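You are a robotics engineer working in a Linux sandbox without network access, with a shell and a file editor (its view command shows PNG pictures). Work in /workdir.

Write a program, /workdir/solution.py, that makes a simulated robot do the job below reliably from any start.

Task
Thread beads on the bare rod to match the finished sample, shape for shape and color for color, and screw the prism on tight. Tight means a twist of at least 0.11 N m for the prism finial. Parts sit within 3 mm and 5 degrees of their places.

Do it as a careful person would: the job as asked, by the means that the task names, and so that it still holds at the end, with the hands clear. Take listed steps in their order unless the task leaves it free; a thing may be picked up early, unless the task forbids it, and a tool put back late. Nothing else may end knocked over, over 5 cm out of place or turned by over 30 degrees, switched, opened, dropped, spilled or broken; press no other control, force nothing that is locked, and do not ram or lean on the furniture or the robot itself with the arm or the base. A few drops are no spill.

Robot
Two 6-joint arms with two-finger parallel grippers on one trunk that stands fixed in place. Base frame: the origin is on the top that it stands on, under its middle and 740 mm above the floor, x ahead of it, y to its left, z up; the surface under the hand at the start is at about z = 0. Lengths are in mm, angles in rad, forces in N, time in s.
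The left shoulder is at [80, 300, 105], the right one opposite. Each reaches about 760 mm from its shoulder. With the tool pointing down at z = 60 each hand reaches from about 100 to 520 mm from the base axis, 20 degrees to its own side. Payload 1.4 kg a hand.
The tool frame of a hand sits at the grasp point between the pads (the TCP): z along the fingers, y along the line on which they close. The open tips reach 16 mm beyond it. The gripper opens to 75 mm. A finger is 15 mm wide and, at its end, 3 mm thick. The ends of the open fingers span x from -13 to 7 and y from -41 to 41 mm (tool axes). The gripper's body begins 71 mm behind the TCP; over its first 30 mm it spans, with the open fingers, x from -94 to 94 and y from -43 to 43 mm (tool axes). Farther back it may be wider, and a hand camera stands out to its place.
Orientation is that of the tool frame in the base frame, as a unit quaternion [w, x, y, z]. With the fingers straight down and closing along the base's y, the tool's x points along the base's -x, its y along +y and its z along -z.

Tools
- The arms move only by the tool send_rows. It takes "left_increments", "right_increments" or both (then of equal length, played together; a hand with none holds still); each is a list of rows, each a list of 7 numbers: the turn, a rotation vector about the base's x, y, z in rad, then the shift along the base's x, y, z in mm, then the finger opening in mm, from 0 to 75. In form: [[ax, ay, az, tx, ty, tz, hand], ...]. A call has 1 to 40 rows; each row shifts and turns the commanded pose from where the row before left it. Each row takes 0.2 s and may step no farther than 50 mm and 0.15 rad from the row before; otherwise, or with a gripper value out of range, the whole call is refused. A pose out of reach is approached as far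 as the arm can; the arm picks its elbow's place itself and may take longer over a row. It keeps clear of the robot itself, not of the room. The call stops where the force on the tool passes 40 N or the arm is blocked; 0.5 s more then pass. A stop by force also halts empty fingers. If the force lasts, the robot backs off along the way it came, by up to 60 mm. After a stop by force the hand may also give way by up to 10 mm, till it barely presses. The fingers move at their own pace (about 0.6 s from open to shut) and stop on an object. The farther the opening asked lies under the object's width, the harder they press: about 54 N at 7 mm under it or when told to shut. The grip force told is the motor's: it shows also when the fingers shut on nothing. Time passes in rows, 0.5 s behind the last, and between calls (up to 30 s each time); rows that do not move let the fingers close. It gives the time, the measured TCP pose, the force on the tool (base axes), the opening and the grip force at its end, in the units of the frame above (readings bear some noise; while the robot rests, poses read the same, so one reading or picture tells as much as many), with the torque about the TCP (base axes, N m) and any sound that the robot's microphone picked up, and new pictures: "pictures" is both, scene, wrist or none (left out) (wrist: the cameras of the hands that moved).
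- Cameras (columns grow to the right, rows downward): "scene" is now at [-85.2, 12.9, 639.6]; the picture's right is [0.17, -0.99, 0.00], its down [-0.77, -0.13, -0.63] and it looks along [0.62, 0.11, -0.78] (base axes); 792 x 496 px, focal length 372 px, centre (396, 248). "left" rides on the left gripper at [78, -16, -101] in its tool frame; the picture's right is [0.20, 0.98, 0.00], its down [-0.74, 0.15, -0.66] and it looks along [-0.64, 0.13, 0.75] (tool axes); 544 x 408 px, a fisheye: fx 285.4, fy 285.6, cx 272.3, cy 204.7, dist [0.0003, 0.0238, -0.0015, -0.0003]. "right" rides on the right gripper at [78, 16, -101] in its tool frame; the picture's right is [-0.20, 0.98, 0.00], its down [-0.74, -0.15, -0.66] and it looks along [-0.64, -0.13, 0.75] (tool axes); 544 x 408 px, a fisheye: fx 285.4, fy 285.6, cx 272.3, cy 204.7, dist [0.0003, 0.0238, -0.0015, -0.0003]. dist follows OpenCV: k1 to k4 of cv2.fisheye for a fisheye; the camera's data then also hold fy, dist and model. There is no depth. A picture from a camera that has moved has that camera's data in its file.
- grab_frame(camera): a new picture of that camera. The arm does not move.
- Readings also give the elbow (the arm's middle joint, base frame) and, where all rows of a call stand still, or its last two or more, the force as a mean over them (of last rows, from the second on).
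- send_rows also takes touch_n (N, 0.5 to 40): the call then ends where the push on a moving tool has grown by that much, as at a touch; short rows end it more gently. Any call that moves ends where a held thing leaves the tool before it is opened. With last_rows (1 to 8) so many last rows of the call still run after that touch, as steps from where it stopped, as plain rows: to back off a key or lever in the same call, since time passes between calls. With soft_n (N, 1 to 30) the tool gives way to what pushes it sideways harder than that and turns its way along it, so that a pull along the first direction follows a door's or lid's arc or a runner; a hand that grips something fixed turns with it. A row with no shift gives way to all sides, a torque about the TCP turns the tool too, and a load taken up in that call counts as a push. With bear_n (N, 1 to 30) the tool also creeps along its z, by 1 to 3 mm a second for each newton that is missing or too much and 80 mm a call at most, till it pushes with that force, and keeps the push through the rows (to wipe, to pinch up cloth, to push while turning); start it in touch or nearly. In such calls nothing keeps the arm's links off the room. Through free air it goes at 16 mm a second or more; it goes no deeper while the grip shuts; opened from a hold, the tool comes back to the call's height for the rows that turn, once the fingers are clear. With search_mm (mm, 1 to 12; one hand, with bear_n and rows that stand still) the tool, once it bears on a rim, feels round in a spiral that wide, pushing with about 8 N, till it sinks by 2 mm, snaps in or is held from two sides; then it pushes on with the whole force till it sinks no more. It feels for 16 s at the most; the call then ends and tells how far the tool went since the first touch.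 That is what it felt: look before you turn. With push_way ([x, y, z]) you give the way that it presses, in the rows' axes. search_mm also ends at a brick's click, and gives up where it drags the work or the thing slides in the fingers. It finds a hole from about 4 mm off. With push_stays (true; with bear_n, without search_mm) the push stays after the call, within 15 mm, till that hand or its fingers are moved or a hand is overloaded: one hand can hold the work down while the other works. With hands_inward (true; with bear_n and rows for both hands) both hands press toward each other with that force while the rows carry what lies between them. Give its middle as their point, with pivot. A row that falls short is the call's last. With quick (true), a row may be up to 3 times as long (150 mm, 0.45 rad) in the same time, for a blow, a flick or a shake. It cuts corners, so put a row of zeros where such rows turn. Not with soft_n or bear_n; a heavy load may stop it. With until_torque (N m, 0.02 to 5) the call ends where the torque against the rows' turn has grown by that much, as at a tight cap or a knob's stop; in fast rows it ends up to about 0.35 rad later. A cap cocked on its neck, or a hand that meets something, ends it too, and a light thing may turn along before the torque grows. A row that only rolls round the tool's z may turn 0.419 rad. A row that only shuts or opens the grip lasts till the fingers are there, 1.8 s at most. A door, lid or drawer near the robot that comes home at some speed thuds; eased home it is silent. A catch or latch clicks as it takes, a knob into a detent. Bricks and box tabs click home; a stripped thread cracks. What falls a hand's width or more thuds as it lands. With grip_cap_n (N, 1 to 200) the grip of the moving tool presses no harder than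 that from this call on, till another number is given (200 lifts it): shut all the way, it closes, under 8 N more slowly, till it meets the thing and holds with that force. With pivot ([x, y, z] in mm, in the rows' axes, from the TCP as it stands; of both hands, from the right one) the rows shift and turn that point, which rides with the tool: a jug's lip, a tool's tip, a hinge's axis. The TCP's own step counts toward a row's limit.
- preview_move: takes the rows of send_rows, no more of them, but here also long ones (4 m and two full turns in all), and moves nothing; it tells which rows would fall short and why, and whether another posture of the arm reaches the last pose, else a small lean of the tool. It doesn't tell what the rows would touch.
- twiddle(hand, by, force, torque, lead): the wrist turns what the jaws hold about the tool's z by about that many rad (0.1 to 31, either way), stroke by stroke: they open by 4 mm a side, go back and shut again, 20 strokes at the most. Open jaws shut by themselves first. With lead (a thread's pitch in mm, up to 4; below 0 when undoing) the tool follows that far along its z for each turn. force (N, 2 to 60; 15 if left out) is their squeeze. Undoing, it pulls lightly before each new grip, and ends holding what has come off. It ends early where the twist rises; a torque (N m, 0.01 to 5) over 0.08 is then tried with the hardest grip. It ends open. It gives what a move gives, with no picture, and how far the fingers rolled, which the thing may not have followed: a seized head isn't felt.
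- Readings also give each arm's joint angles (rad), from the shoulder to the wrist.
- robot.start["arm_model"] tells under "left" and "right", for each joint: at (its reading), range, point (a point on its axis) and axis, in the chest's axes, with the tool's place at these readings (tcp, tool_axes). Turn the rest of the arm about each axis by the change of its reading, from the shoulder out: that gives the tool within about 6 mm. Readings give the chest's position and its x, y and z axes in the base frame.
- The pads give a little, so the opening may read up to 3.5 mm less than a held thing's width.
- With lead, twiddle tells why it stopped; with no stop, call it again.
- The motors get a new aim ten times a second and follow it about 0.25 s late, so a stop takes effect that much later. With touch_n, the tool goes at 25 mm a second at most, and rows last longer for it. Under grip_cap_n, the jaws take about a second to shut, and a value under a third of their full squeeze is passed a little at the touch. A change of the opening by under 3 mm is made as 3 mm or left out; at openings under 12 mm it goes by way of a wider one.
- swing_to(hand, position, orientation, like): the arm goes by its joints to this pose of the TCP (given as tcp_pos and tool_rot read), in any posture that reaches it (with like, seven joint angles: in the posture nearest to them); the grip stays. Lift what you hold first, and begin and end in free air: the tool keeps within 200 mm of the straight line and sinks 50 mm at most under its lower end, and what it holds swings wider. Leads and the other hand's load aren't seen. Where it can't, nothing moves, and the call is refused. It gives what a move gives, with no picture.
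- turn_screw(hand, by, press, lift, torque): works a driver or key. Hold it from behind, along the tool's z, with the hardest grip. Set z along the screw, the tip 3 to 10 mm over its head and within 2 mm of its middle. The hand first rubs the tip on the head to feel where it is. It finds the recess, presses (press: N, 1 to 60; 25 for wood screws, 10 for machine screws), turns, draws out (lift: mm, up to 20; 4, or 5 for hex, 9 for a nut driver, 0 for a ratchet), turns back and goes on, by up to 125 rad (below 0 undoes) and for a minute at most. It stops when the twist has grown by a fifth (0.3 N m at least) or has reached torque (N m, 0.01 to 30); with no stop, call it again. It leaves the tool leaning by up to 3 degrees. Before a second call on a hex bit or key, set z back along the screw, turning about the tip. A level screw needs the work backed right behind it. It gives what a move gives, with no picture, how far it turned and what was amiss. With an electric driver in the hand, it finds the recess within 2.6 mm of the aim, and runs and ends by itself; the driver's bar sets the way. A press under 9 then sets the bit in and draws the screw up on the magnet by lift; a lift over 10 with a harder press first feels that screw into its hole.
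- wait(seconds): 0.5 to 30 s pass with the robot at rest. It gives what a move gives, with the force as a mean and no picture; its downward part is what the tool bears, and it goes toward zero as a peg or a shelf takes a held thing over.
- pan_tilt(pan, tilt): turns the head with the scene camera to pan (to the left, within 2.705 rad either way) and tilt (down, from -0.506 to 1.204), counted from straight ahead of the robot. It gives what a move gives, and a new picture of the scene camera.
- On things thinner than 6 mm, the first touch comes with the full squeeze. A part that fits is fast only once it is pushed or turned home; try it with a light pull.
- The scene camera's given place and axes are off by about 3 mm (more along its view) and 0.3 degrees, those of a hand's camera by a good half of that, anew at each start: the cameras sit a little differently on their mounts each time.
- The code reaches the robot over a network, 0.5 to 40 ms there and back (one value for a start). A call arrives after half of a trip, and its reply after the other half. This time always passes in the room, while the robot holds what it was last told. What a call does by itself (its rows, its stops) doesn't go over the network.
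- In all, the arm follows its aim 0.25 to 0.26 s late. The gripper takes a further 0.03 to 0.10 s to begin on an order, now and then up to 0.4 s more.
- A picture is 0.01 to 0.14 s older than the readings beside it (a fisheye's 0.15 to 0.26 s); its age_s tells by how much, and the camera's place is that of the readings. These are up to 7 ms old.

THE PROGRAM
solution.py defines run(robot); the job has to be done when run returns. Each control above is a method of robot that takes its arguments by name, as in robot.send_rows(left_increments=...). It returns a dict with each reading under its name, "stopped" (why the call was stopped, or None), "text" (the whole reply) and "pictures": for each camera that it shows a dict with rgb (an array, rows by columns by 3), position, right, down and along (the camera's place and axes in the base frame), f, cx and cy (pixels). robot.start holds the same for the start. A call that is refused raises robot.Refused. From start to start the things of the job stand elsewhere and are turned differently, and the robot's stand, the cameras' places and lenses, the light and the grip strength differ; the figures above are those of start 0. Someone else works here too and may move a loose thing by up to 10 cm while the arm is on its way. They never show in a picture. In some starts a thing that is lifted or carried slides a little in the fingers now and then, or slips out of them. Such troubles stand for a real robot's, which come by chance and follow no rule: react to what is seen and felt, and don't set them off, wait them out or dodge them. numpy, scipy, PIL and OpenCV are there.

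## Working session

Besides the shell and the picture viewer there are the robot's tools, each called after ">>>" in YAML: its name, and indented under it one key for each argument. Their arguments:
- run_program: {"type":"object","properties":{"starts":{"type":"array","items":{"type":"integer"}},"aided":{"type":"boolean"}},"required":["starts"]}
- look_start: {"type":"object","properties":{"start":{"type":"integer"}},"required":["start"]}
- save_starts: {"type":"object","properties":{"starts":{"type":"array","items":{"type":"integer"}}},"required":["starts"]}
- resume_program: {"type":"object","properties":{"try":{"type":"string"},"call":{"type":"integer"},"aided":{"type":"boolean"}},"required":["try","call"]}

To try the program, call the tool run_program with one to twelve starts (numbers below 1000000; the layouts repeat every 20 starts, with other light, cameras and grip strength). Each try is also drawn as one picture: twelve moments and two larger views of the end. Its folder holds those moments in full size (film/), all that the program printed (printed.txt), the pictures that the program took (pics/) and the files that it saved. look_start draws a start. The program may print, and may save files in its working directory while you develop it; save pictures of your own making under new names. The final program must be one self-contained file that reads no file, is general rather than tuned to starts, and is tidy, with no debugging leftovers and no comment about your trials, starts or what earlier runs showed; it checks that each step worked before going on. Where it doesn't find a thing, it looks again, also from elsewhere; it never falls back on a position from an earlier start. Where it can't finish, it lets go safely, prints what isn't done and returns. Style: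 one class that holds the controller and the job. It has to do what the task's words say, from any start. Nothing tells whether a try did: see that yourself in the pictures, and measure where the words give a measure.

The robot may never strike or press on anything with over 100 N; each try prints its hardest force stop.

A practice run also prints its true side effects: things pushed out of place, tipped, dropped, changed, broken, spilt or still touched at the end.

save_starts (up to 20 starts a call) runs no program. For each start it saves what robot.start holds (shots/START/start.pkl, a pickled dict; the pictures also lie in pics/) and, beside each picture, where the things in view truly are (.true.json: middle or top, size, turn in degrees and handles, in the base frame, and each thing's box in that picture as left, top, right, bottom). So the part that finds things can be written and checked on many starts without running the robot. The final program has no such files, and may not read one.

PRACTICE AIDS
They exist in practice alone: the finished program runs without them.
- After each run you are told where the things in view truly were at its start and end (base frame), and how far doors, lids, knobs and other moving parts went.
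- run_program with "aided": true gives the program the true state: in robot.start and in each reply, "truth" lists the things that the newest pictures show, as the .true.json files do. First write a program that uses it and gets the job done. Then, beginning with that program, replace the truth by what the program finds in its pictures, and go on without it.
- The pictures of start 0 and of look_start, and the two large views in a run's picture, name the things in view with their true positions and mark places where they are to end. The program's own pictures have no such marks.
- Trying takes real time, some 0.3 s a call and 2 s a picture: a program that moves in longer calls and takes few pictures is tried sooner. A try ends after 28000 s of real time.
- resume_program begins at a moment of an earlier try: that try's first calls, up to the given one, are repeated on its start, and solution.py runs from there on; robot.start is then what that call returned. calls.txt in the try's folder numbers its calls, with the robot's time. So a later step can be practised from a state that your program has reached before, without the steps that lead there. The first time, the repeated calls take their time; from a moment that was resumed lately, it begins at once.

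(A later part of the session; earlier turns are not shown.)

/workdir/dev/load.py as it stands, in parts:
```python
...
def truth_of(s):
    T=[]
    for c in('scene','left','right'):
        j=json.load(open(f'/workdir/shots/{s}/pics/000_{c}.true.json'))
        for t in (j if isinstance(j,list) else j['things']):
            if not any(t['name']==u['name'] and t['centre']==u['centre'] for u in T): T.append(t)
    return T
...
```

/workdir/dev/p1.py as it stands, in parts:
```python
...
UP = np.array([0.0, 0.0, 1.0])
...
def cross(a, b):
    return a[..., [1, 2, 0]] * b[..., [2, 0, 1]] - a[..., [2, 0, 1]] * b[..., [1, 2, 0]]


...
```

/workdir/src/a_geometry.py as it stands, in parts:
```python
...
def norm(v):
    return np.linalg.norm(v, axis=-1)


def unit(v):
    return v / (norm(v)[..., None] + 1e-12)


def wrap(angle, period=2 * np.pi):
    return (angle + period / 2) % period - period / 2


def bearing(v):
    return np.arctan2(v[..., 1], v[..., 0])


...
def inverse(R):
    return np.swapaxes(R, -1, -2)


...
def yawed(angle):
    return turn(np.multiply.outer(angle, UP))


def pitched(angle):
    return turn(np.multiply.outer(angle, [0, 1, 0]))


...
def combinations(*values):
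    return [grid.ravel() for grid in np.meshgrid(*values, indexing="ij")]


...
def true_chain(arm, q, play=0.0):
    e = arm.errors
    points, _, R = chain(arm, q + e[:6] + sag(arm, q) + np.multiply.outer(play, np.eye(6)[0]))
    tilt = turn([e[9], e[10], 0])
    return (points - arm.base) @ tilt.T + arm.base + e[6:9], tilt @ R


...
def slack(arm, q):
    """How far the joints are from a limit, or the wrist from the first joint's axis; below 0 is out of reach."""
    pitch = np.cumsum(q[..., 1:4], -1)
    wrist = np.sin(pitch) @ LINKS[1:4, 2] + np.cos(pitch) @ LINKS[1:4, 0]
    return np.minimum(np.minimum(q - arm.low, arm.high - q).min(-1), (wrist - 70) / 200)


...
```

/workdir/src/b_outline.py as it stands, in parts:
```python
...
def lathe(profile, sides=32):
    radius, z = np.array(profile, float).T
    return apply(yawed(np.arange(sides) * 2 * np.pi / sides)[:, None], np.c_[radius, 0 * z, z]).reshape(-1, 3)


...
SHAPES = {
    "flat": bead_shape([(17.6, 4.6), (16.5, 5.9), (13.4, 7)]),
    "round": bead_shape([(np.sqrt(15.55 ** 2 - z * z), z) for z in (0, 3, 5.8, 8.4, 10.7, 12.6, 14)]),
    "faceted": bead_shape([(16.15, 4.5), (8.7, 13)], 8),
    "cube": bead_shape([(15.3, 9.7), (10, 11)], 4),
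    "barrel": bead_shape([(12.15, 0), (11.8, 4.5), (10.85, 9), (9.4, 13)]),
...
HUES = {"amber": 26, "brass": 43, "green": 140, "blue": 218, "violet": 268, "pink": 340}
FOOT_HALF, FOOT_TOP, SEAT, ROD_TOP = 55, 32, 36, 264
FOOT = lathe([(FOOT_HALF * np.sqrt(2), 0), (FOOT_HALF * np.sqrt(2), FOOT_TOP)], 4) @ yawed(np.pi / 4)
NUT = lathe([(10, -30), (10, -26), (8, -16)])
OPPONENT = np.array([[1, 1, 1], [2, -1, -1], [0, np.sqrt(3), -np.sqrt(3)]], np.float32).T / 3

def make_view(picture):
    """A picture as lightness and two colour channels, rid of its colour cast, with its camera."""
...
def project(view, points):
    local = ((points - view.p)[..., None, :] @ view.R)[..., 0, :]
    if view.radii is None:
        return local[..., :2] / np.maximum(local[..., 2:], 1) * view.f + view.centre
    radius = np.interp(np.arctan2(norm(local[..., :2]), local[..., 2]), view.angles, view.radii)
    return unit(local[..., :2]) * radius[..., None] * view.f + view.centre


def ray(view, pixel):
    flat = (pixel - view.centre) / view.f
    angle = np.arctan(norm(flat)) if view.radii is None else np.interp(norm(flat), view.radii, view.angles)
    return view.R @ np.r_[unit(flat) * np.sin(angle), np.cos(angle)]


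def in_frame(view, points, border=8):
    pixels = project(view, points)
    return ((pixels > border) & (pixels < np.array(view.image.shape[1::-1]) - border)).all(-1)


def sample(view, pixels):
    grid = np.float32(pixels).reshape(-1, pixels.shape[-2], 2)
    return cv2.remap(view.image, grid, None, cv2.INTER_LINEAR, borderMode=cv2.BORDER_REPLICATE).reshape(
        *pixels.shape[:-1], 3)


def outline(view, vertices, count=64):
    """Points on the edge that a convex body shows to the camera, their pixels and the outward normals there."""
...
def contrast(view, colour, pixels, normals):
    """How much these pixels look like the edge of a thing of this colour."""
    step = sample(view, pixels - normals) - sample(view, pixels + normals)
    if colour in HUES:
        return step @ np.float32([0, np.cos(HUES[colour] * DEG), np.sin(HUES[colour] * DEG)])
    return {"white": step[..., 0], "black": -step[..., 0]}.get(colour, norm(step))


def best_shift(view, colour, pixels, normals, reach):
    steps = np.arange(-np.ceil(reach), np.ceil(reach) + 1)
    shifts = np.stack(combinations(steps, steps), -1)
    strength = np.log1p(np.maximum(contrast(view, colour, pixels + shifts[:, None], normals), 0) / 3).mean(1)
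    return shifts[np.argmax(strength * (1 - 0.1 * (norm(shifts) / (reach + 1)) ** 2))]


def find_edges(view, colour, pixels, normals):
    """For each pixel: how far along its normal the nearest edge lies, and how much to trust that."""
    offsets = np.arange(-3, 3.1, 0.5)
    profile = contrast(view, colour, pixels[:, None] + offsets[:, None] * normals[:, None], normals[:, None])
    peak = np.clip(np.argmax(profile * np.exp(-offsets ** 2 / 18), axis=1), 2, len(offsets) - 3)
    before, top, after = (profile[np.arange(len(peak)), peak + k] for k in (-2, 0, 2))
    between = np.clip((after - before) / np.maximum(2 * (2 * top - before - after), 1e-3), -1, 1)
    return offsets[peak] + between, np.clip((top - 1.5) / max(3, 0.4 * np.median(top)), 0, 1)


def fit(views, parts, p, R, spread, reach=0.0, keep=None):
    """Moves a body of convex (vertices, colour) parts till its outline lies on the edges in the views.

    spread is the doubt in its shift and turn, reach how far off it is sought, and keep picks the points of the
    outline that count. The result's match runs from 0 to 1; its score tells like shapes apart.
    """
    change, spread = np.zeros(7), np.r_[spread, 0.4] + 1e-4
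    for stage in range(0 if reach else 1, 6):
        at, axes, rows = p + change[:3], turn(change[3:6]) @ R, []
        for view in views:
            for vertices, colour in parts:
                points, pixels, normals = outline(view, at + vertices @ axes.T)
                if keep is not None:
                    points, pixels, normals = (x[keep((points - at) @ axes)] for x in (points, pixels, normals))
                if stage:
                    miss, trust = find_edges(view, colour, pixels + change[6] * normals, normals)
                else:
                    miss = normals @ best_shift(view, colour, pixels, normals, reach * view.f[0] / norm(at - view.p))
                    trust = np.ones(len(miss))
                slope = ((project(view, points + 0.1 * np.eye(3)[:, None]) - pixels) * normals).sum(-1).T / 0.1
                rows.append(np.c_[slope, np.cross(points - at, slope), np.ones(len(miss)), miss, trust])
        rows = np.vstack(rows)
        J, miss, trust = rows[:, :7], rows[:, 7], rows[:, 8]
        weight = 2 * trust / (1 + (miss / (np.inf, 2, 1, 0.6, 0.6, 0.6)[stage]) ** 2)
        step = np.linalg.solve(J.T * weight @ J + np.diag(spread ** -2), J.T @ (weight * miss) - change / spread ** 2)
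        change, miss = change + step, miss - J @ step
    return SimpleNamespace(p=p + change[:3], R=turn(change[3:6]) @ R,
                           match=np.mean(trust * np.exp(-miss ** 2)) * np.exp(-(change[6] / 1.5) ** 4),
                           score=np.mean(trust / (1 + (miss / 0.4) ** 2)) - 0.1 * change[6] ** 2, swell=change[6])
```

View /workdir/tmp/m.png

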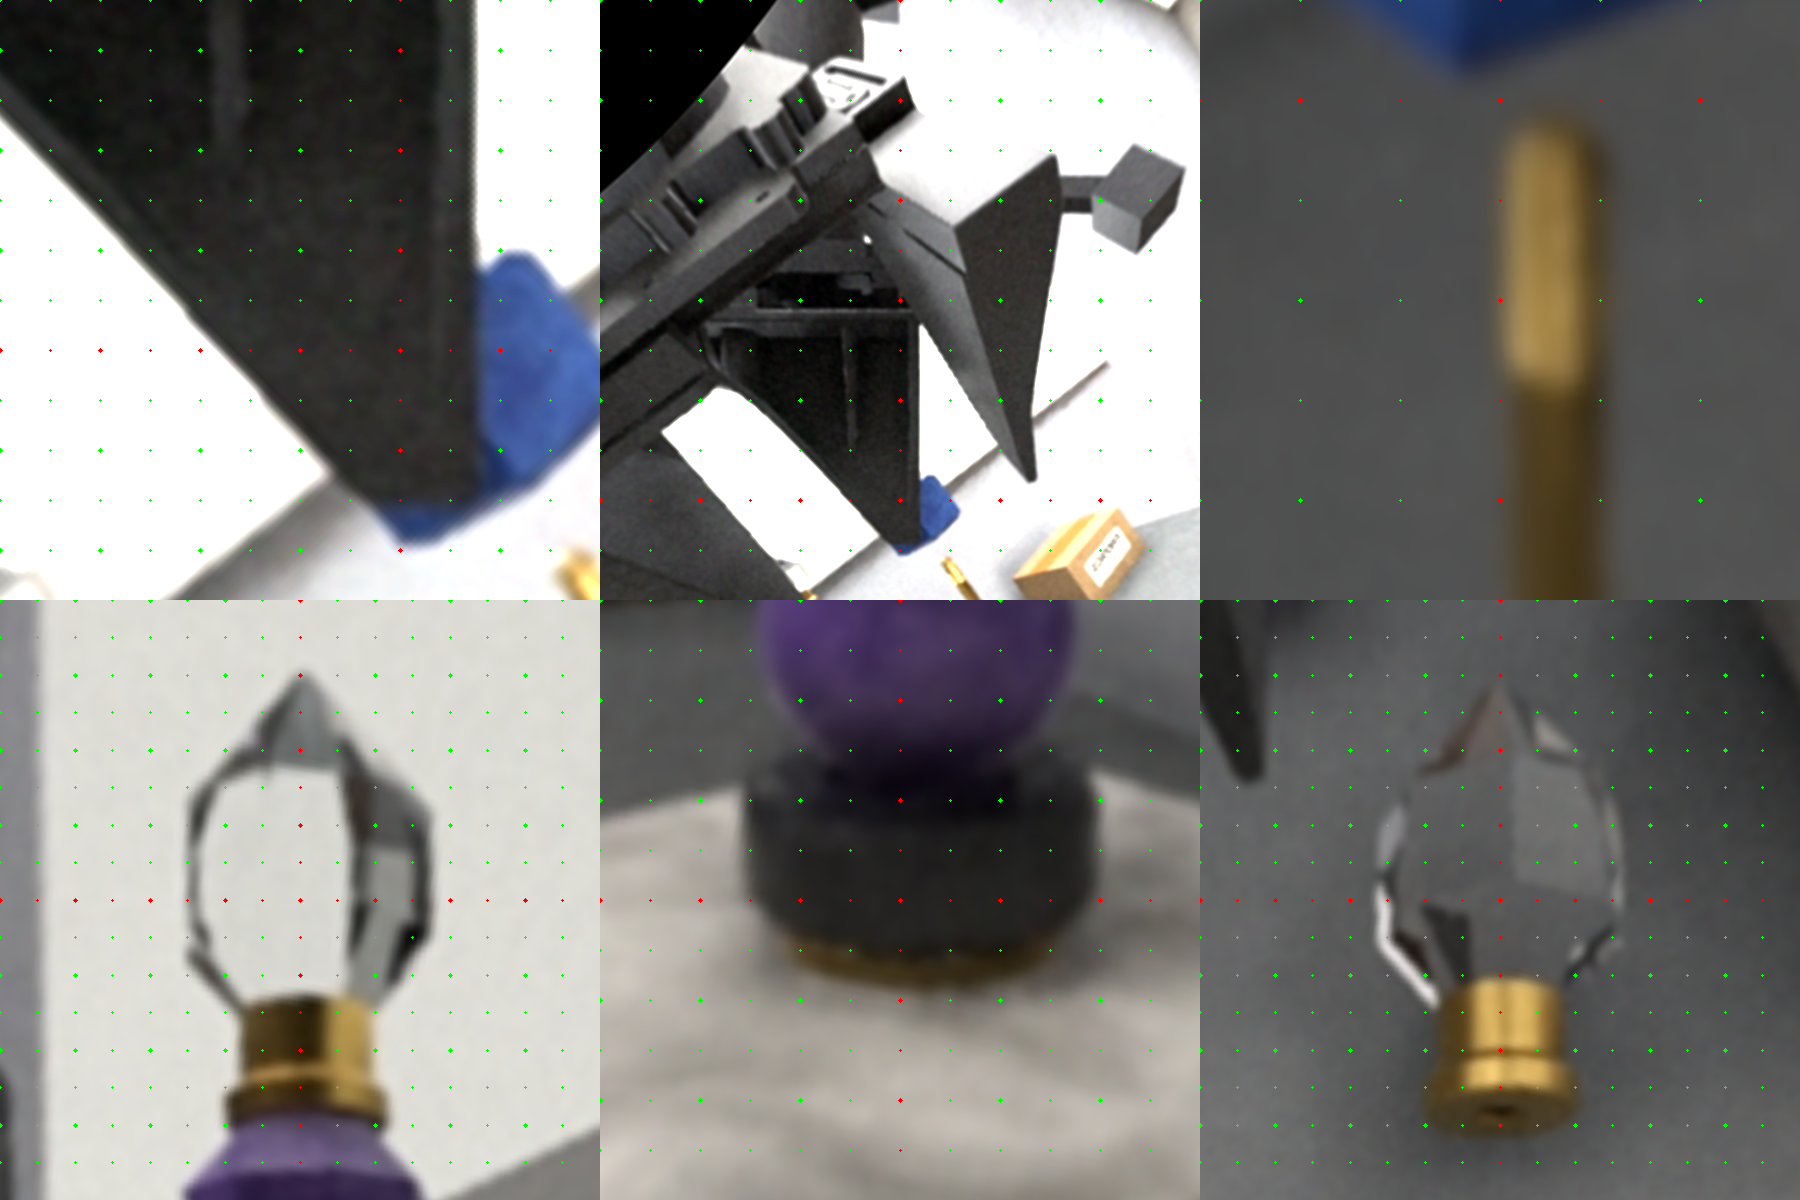

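```bash
cd /workdir; python3 - <<'E'
s=open('src/b_outline.py').read()
a=s.index('FOOT_HALF, FOOT_TOP'); b=s.index('OPPONENT =')
s=s[:a]+'''FOOT_HALF, FOOT_TOP, SEAT, ROD_TOP, SAMPLE_TOP, PRISM_HALF, PRISM_RADIUS = 55, 31, 36, 263.5, 316, 30, 17
FOOT_FACE = lathe([(FOOT_HALF * np.sqrt(2), 0)], 4) @ yawed(np.pi / 4)
NUT = lathe([(10.5, -30), (10.5, -26.5), (8.6, -15)])
GLASS = lathe([(8, -15), (16, -6), (16, 9), (0.5, 30)], 16)
'''+s[b:]
a=s.index('def best_shift'); b=s.index('def find_edges')
s=s[:a]+'''def best_shift(view, traces, reach):
    steps = np.arange(-np.ceil(reach), np.ceil(reach) + 1)
    shifts = np.stack(combinations(steps, steps), -1)
    strength = sum(np.log1p(np.maximum(contrast(view, colour, pixels + shifts[:, None], normals), 0) / 3).sum(1)
                   for colour, _, pixels, normals in traces)
    return shifts[np.argmax(strength * (1 - 0.05 * (norm(shifts) / (reach + 1)) ** 2))]


'''+s[b:]
a=s.index('        for view in views:\n            for vertices'); b=s.index('        rows = np.vstack(rows)')
s=s[:a]+'''        for view in views:
            traces = []
            for vertices, colour in parts:
                trace = outline(view, at + vertices @ axes.T)
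                kept = slice(None) if keep is None else keep(view, trace[0], trace[1]) | (np.arange(len(trace[0])) == 0)
                traces.append((colour, *(x[kept] for x in trace)))
            shift = None if stage else best_shift(view, traces, min(40, reach * view.f[0] / norm(at - view.p)))
            for colour, points, pixels, normals in traces:
                if stage:
                    miss, trust = find_edges(view, colour, pixels + change[6] * normals, normals)
                else:
                    miss, trust = normals @ shift, np.ones(len(normals))
                slope = ((project(view, points + 0.1 * np.eye(3)[:, None]) - pixels) * normals).sum(-1).T / 0.1
                rows.append(np.c_[slope, np.cross(points - at, slope), np.ones(len(miss)), miss, trust])
'''+s[b:]
open('src/b_outline.py','w').write(s)
E
cat > src/c_paths.py <<'E'
# ---------------------------------------------------------------- keeping clear of things

FINGER_BALLS = np.array([[2, 1.5, 10, 5.5], [1, 2.5, 0, 7], [-10, 2.5, -2, 7], [-2, 5, -18, 11], [-23, 5, -18, 11],
                         [-8, 9, -46, 18], [-48, 9, -46, 22]])
HAND_BALLS = np.array([[-19, 22, -86, 30], [-19, -22, -86, 30], [-67, 22, -86, 30], [-67, -22, -86, 30],
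                       [-44, 0, -125, 36], [10, 0, -125, 18], [50, 0, -118, 18], [86, 0, -110, 20]])
LINK_BALLS = np.array([[0.4, 58], [1, 55], [1.25, 45], [1.5, 45], [1.75, 50], [2, 68], [2.25, 62], [2.5, 52],
                       [2.75, 45], [3, 48], [4, 66]])
FINGER = np.array([[7, 0, 16], [-2, 0, 16], [7, 3, 16], [-2, 3, 16], [7, 0, -70], [7, 24, -70], [-72, 0, -48],
                   [-72, 20, -48]])
JOINT_LEVERS = np.array([400, 450, 350, 220, 170, 130])
MARGIN = 22


def block(p, top, radius=0.0, yaw=0.0, half=(0.0, 0.0)):
    """An obstacle: an upright box with rounded sides that stands on the table."""
    return [p[0], p[1], yaw, *half, radius, top]


def block_gaps(points, blocks):
    x, y, yaw, half_x, half_y, radius, top = np.float32(blocks).reshape(-1, 7).T
    points = np.float32(points)
    dx, dy, over = points[..., :1] - x, points[..., 1:2] - y, points[..., 2:3] - top
    side = np.sqrt(np.maximum(np.abs(dx * np.cos(yaw) + dy * np.sin(yaw)) - half_x, 0) ** 2
                   + np.maximum(np.abs(dy * np.cos(yaw) - dx * np.sin(yaw)) - half_y, 0) ** 2) - radius
    return np.sqrt((np.maximum(side, 0) ** 2 + np.maximum(over, 0) ** 2).min(-1, initial=1e6))


def ball_gaps(balls, others):
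    square = (balls[..., :3] ** 2).sum(-1)[..., None] + (others[..., :3] ** 2).sum(-1)[..., None, :]
    square = np.maximum(square - 2 * balls[..., :3] @ inverse(others[..., :3]), 0)
    return (np.sqrt(square) - others[..., None, :, 3]).min(-1, initial=1e3) - balls[..., 3]


def arm_balls(arm, q, width):
    """Balls (x, y, z, radius) that cover the arm: links, hand, camera, fingers, and last what it holds."""
    points, R = true_chain(arm, q)
    finger = FINGER_BALLS + [0, width / 2, 0, 0]
    hand = HAND_BALLS + np.outer(HAND_BALLS[:, 0] > 30, [0, arm.eye[1], 0, 0])
    load = [] if arm.load is None else [[*arm.load.p, arm.load.thing.size]]
    tool = np.vstack([hand, finger, finger * [1, -1, 1, 1], *load])
    links = np.maximum(1 - np.abs(LINK_BALLS[:, :1] - np.arange(7)), 0) @ points
    centres = np.concatenate([links, points[..., 6:, :] + tool[:, :3] @ inverse(R)], -2)
    return np.concatenate([centres, 0 * centres[..., :1] + np.r_[LINK_BALLS[:, 1], tool[:, 3]][:, None]], -1)


def clearance(arm, q, room, width=None, tips_down=False):
    """The least gap between the arm and the table, the room's blocks, the other arm and itself."""
    balls = arm_balls(arm, q, arm.width if width is None else width)
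    moving, hand = balls[..., 2:, :], balls[..., len(LINK_BALLS):, :]
    above = balls[..., 2:len(LINK_BALLS) + len(HAND_BALLS) if tips_down else None, :]
    return np.min([(block_gaps(moving, room.blocks) - moving[..., 3]).min(-1), (above[..., 2] - above[..., 3]).min(-1),
                   ball_gaps(moving, room.balls).min(-1) - 10, ball_gaps(hand, balls[..., :6, :]).min(-1) - 10], axis=0)


def joint_line(start, goal, step=12):
    return np.linspace(start, goal, 2 + int(norm((goal - start) * JOINT_LEVERS) / step))


def find_path(arm, goal, room):
    """Postures that lead from the present one to the goal by straight, free lines; None if there are none."""
    ends = np.array([arm.q, goal])
    end_gaps = clearance(arm, ends, room)

    def distances(q):
        return norm((q[:, None] - ends) * JOINT_LEVERS)

    def free(a, b):
        q = joint_line(a, b)
        needed = np.minimum(MARGIN, (end_gaps - 3 + 0.12 * distances(q)).min(1))
        return ((clearance(arm, q, room) >= needed) & (slack(arm, q) > min(0, *slack(arm, ends)) - 0.05)).all()

    if free(*ends):
        return [goal]
    random = np.random.default_rng(0)
    vias = arm.q + random.uniform(-0.1, 1.1, (1200, 6)) * (goal - arm.q)
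    vias += random.uniform(0.1, 1.2, (1200, 1)) * random.normal([0, -0.4, -0.2, -0.3, 0, 0], 0.5, (1200, 6))
    vias = vias[slack(arm, vias) > 0]
    vias = vias[clearance(arm, vias, room) > MARGIN + 15]
    vias = vias[np.argsort(distances(vias).sum(1))]
    after_start, before_goal = [], []
    for via in [*vias[:40], *vias[40::5]]:
        first, last = free(arm.q, via), free(via, goal)
        if first and last:
            return [via, goal]
        after_start += [via] * bool(first)
        before_goal += [via] * bool(last)
    return next(([a, b, goal] for a in after_start[::2] for b in before_goal[::2] if free(a, b)), None)


def hidden(eyes, points, room, short=25):
    """Whether something in the room stands between eye and point, the last stretch before the point aside."""
    way = eyes - points
    steps = np.linspace(short, np.maximum(norm(way) - 35, short), 70, axis=-1)
    line = points[..., None, :] + steps[..., None] * unit(way)[..., None, :]
    line = np.concatenate([line, 0 * line[..., :1]], -1)
    return ((block_gaps(line, room.blocks) < 2) | (ball_gaps(line, room.balls) < 0)).any(-1)


E
cat > src/d_finding.py <<'E'
# ---------------------------------------------------------------- finding things

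WORK_LOW, WORK_HIGH = np.array([-20, -540]), np.array([690, 540])
ON_TABLE = [8, 8, 0, 0, 0, 0.3]


def table_grid(step, z):
    x, y = np.meshgrid(*(np.arange(a, b, step) for a, b in zip(WORK_LOW, WORK_HIGH)), indexing="ij")
    return np.stack([x, y, 0 * x + z], -1).astype(float)


def mat_lightness(view):
    grid = table_grid(10, 0)
    seen = in_frame(view, grid)
    return np.median(sample(view, project(view, grid))[seen][:, 0]) if seen.any() else 100.0


def peaks(values, threshold, apart, count):
    values = np.float32(values)
    rows, columns = np.nonzero((values > threshold) & (values >= cv2.dilate(values, np.ones((apart, apart)))))
    return [(rows[i], columns[i]) for i in np.argsort(-values[rows, columns])[:count]]


def colour_masks(values):
    strength = norm(values[..., 1:])
    vivid = (strength > 7) & (strength > 0.16 * values[..., 0])
    off = np.abs(wrap(bearing(values[..., 1:])[..., None] - DEG * np.float32(list(HUES.values()))))
    return {colour: vivid & (off.argmin(-1) == i) & (off[..., i] < 25 * DEG) for i, colour in enumerate(HUES)}


def colour_blobs(view):
    """Colour, line of sight and angular width of each compact patch of a bead's or the nut's colour."""
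    masks = colour_masks(view.image)
    brass = masks.pop("brass")
    masks["amber"] |= brass
    for colour, mask in masks.items():
        count, labels, stats, centres = cv2.connectedComponentsWithStats(
            cv2.morphologyEx(np.uint8(mask), cv2.MORPH_OPEN, np.ones((5, 5))))
        for i in range(1, count):
            width, height, area = stats[i, 2:]
            if area > 0.3 * max(width, height) ** 2:
                nut = colour == "amber" and brass[labels == i].mean() > 0.6
                yield "brass" if nut else colour, ray(view, centres[i]), 2 * np.sqrt(area / np.pi) / view.f[0]


def disc_spots(view):
    """Places on the table that are lighter or darker all round than their surroundings, as flat beads are."""
    grid = table_grid(2, 9)
    light = np.log(5 + sample(view, project(view, grid))[..., 0])
    steps = []
    for way in yawed(np.arange(16) * np.pi / 8)[:, :2, 0]:
        inner, outer = (np.roll(light, np.round(way * r / 2).astype(int), (0, 1)) for r in (14, 28))
        steps.append(inner - outer)
    for colour, sign, full in (("white", 1, 0.3), ("black", -1, 0.15)):
        score = np.clip(sign * np.array(steps) / full, -1, 1).mean(0) * in_frame(view, grid)
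        for cell in peaks(cv2.blur(score, (5, 5)), 0.6, 21, 6):
            yield colour, grid[cell]


def hole_depth(view, p, R, height):
    """How much darker the nearer end of a bead is at its middle than around it."""
    end = p + R[:, 2] * height / 2 * np.sign(R[:, 2] @ (view.p - p))
    hole, face = np.log(5 + sample(view, project(view, end + lathe([(1.3, 0), (5.5, 0)], 12) @ R.T))[:, 0]).reshape(-1, 2).T
    return np.percentile(face, 25) - hole.mean()


def fit_bead(views, colour, p, shape, spread, reach, keep=None):
    """The best fit of an upright bead over its possible turns."""
    model = SHAPES[shape]
    return max((fit(views, [(model.vertices, colour)], p, yawed(yaw), spread, reach, keep)
                for yaw in np.arange(0, 2 * np.pi / model.sides, 0.27)), key=lambda found: found.score)


def fit_prism(views, nut, reach):
    """The best fit of a lying prism whose nut is near a place."""
    parts, best = [(NUT, "brass"), (GLASS, None)], None
    for axes in yawed(np.arange(0, 360, 20) * DEG) @ pitched(np.pi / 2):
        found = fit(views, parts, nut + 22 * axes[:, 2], axes, [8, 8, 0, 0, 0, 0.2], reach)
        best = found if best is None or found.match > best.match else best
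    return best


def column_colours(view, p, heights):
    return colour_masks(sample(view, project(view, p * LEVEL + np.multiply.outer(heights, UP))))


def find_stands(view, room):
    """The marble feet in a picture, by what stands on them: 'rod' and 'sample'."""
    grid = table_grid(4, FOOT_TOP)
    top = sample(view, project(view, grid))
    marble = (top[..., 0] > 1.25 * mat_lightness(view)) & in_frame(view, grid)
    cover = 1.7 * cv2.blur(np.float32(marble), (23, 23)) - 1.4 * cv2.blur(np.float32(marble), (45, 45))
    stands = {}
    for cell in peaks(cv2.blur(cover, (5, 5)), 0.3, 21, 10):
        found = max((fit([view], [(FOOT_FACE, "white")], grid[cell], yawed(yaw), [20, 20, 0, 0, 0, 0.3], 22)
                     for yaw in np.arange(0, 90, 10) * DEG), key=lambda found: found.match)
        share = {colour: mask.mean() for colour, mask in column_colours(view, found.p, np.arange(34, 260, 2)).items()}
        rod = fit([view], [(lathe([(2.5, 10), (2.5, 225)]), "brass")], found.p, found.R, [3, 3, 0, 0.02, 0.02, 0], 6)
        kind = "sample" if sum(share[colour] > 0.04 for colour in share if colour not in ("amber", "brass")) else "rod"
        found.rod = rod.match
        found.share = share
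        if found.match > 0.3 and sum(share.values()) > 0.2 and found.match > stands.get(kind, SimpleNamespace(match=0)).match:
            stands[kind] = found
    return stands


E
cat > tmp/a.py <<'E'
exec(open('dev/load.py').read())
COL={'onyx':'black','moonstone':'white','amethyst':'violet','lapis':'blue','amber':'amber','jade':'green','rose':'pink'}
H={}
for s in range(20):
    st=pickle.load(open(f'shots/{s}/start.pkl','rb')); v=make_view(st['pictures']['scene']); T=truth_of(s); t0=time.time()
    S=find_stands(v,None); f=[t for t in T if t['name']=='marble foot'][0]
    print(s,round(time.time()-t0,1),{k:(x.p[:2]-(f['centre'][:2] if k=='rod' else 0),round(float(x.match),2),round(float(x.rod),2),round(float(sum(x.share.values())),2)) for k,x in S.items()})
    for t in T:
        if 'bead' in t['name'] or 'prism' in t['name']:
            c=np.array(t['centre']); col=COL.get(t['name'].split()[1],'brass')
            if col=='brass': c=c+22*yawed(t['yaw']*DEG)[:,0]
            x=np.median(sample(v,project(v,c+lathe([(5,0)],12))),axis=0); H.setdefault(col,[]).append([bearing(x[1:])/DEG%360,norm(x[1:])/x[0],x[0]/mat_lightness(v)])
for c in H: print(c,np.percentile(H[c],[5,15,50,85,95],axis=0).T.round(2).tolist())
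E
python3 tmp/a.py
```

```text
0 0.4 {'rod': (array([-1.14,  0.85]), 0.97, 0.9, 1.0), 'sample': (array([552.17,  91.11]), 0.85, 0.13, 0.73)}
1 0.5 {'rod': (array([-1.58,  0.57]), 0.96, 0.89, 1.0), 'sample': (array([474.93,  89.46]), 0.84, 0.1, 0.75)}
2 0.5 {'rod': (array([1.44, 0.87]), 0.99, 0.91, 1.0), 'sample': (array([527.01, 208.95]), 0.82, 0.09, 0.73)}
3 0.4 {'rod': (array([5.22, 3.54]), 0.98, 0.98, 1.0), 'sample': (array([494.83,  99.15]), 0.91, 0.15, 0.72)}
4 0.2 {'rod': (array([-1.77, -5.77]), 0.97, 0.92, 1.0), 'sample': (array([572.05, -51.35]), 0.9, 0.16, 0.74)}
5 0.3 {'rod': (array([10.7 ,  1.21]), 0.96, 0.92, 1.0), 'sample': (array([528.23, 181.4 ]), 0.81, 0.2, 0.74)}
6 0.3 {'rod': (array([ 4.19, -1.27]), 0.99, 0.98, 1.0), 'sample': (array([615.5 , 123.34]), 0.91, 0.11, 0.72)}
7 0.3 {'rod': (array([4.74, 3.09]), 0.98, 0.93, 1.0), 'sample': (array([574.28, 134.05]), 0.81, 0.1, 0.72)}
8 0.3 {'rod': (array([6.33, 0.34]), 0.98, 0.95, 1.0), 'sample': (array([532.53, 243.46]), 0.73, 0.12, 0.75)}
9 0.3 {'rod': (array([5.37, 3.56]), 0.99, 0.91, 1.0), 'sample': (array([565.85, 105.91]), 0.82, 0.12, 0.7)}
10 0.3 {'rod': (array([8.34, 8.56]), 0.86, 0.54, 0.53), 'sample': (array([563.93, 123.94]), 0.81, 0.11, 0.71)}
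11 0.3 {'rod': (array([-5.28,  2.5 ]), 0.99, 0.9, 0.81), 'sample': (array([464.72, 176.23]), 0.88, 0.11, 0.72)}
12 0.4 {'rod': (array([-1.53,  2.3 ]), 0.97, 0.97, 1.0), 'sample': (array([496.78,  43.67]), 0.84, 0.14, 0.74)}
13 0.4 {'rod': (array([-1.87, -0.96]), 0.97, 0.92, 1.0), 'sample': (array([616.36,  65.96]), 0.89, 0.11, 0.75)}
14 0.3 {'rod': (array([8.6 , 2.76]), 0.97, 0.95, 1.0), 'sample': (array([530.01, 243.69]), 0.84, 0.11, 0.74)}
15 0.3 {'rod': (array([ 7.87, -1.9 ]), 0.98, 0.92, 1.0), 'sample': (array([607.56, 116.17]), 0.81, 0.21, 0.7)}
16 0.3 {'rod': (array([5.42, 0.69]), 0.99, 0.93, 1.0), 'sample': (array([496.13, 147.73]), 0.87, 0.2, 0.71)}
17 0.4 {'rod': (array([-3.01,  2.46]), 0.98, 0.91, 0.99), 'sample': (array([579.32, 129.12]), 0.86, 0.14, 0.74)}
18 0.3 {'rod': (array([ 2.13, -0.21]), 0.97, 0.9, 1.0), 'sample': (array([566.28, 143.1 ]), 0.89, 0.17, 0.71)}
19 0.3 {'rod': (array([5.98, 3.17]), 0.99, 0.98, 1.0), 'sample': (array([505.77, 187.87]), 0.87, 0.1, 0.74)}
black [[231.63, 237.94, 246.41, 258.98, 279.66], [0.01, 0.02, 0.04, 0.04, 0.04], [0.41, 0.41, 0.67, 0.83, 0.88]]
violet [[263.0, 263.44, 264.55, 265.64, 266.24], [0.31, 0.33, 0.35, 0.4, 0.42], [0.93, 1.04, 1.24, 1.34, 1.41]]
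white [[6.69, 22.34, 82.49, 233.08, 327.77], [0.0, 0.01, 0.02, 0.03, 0.05], [1.92, 1.94, 2.08, 2.33, 2.61]]
blue [[218.36, 219.87, 221.24, 222.74, 222.88], [0.46, 0.5, 0.62, 0.67, 0.7], [0.53, 0.88, 1.05, 1.24, 1.36]]
amber [[25.0, 25.76, 27.47, 30.69, 31.88], [0.44, 0.49, 0.65, 0.83, 0.87], [0.7, 0.78, 1.18, 1.38, 1.44]]
green [[137.6, 138.39, 139.9, 140.8, 141.48], [0.27, 0.31, 0.36, 0.42, 0.43], [0.63, 0.74, 0.9, 1.24, 1.38]]
pink [[337.11, 340.35, 343.29, 345.72, 346.19], [0.13, 0.17, 0.23, 0.26, 0.28], [1.24, 1.51, 1.64, 1.83, 1.92]]
brass [[38.5, 40.14, 42.39, 47.45, 50.2], [0.09, 0.11, 0.21, 0.36, 0.4], [0.71, 0.75, 1.07, 1.54, 1.61]]
```

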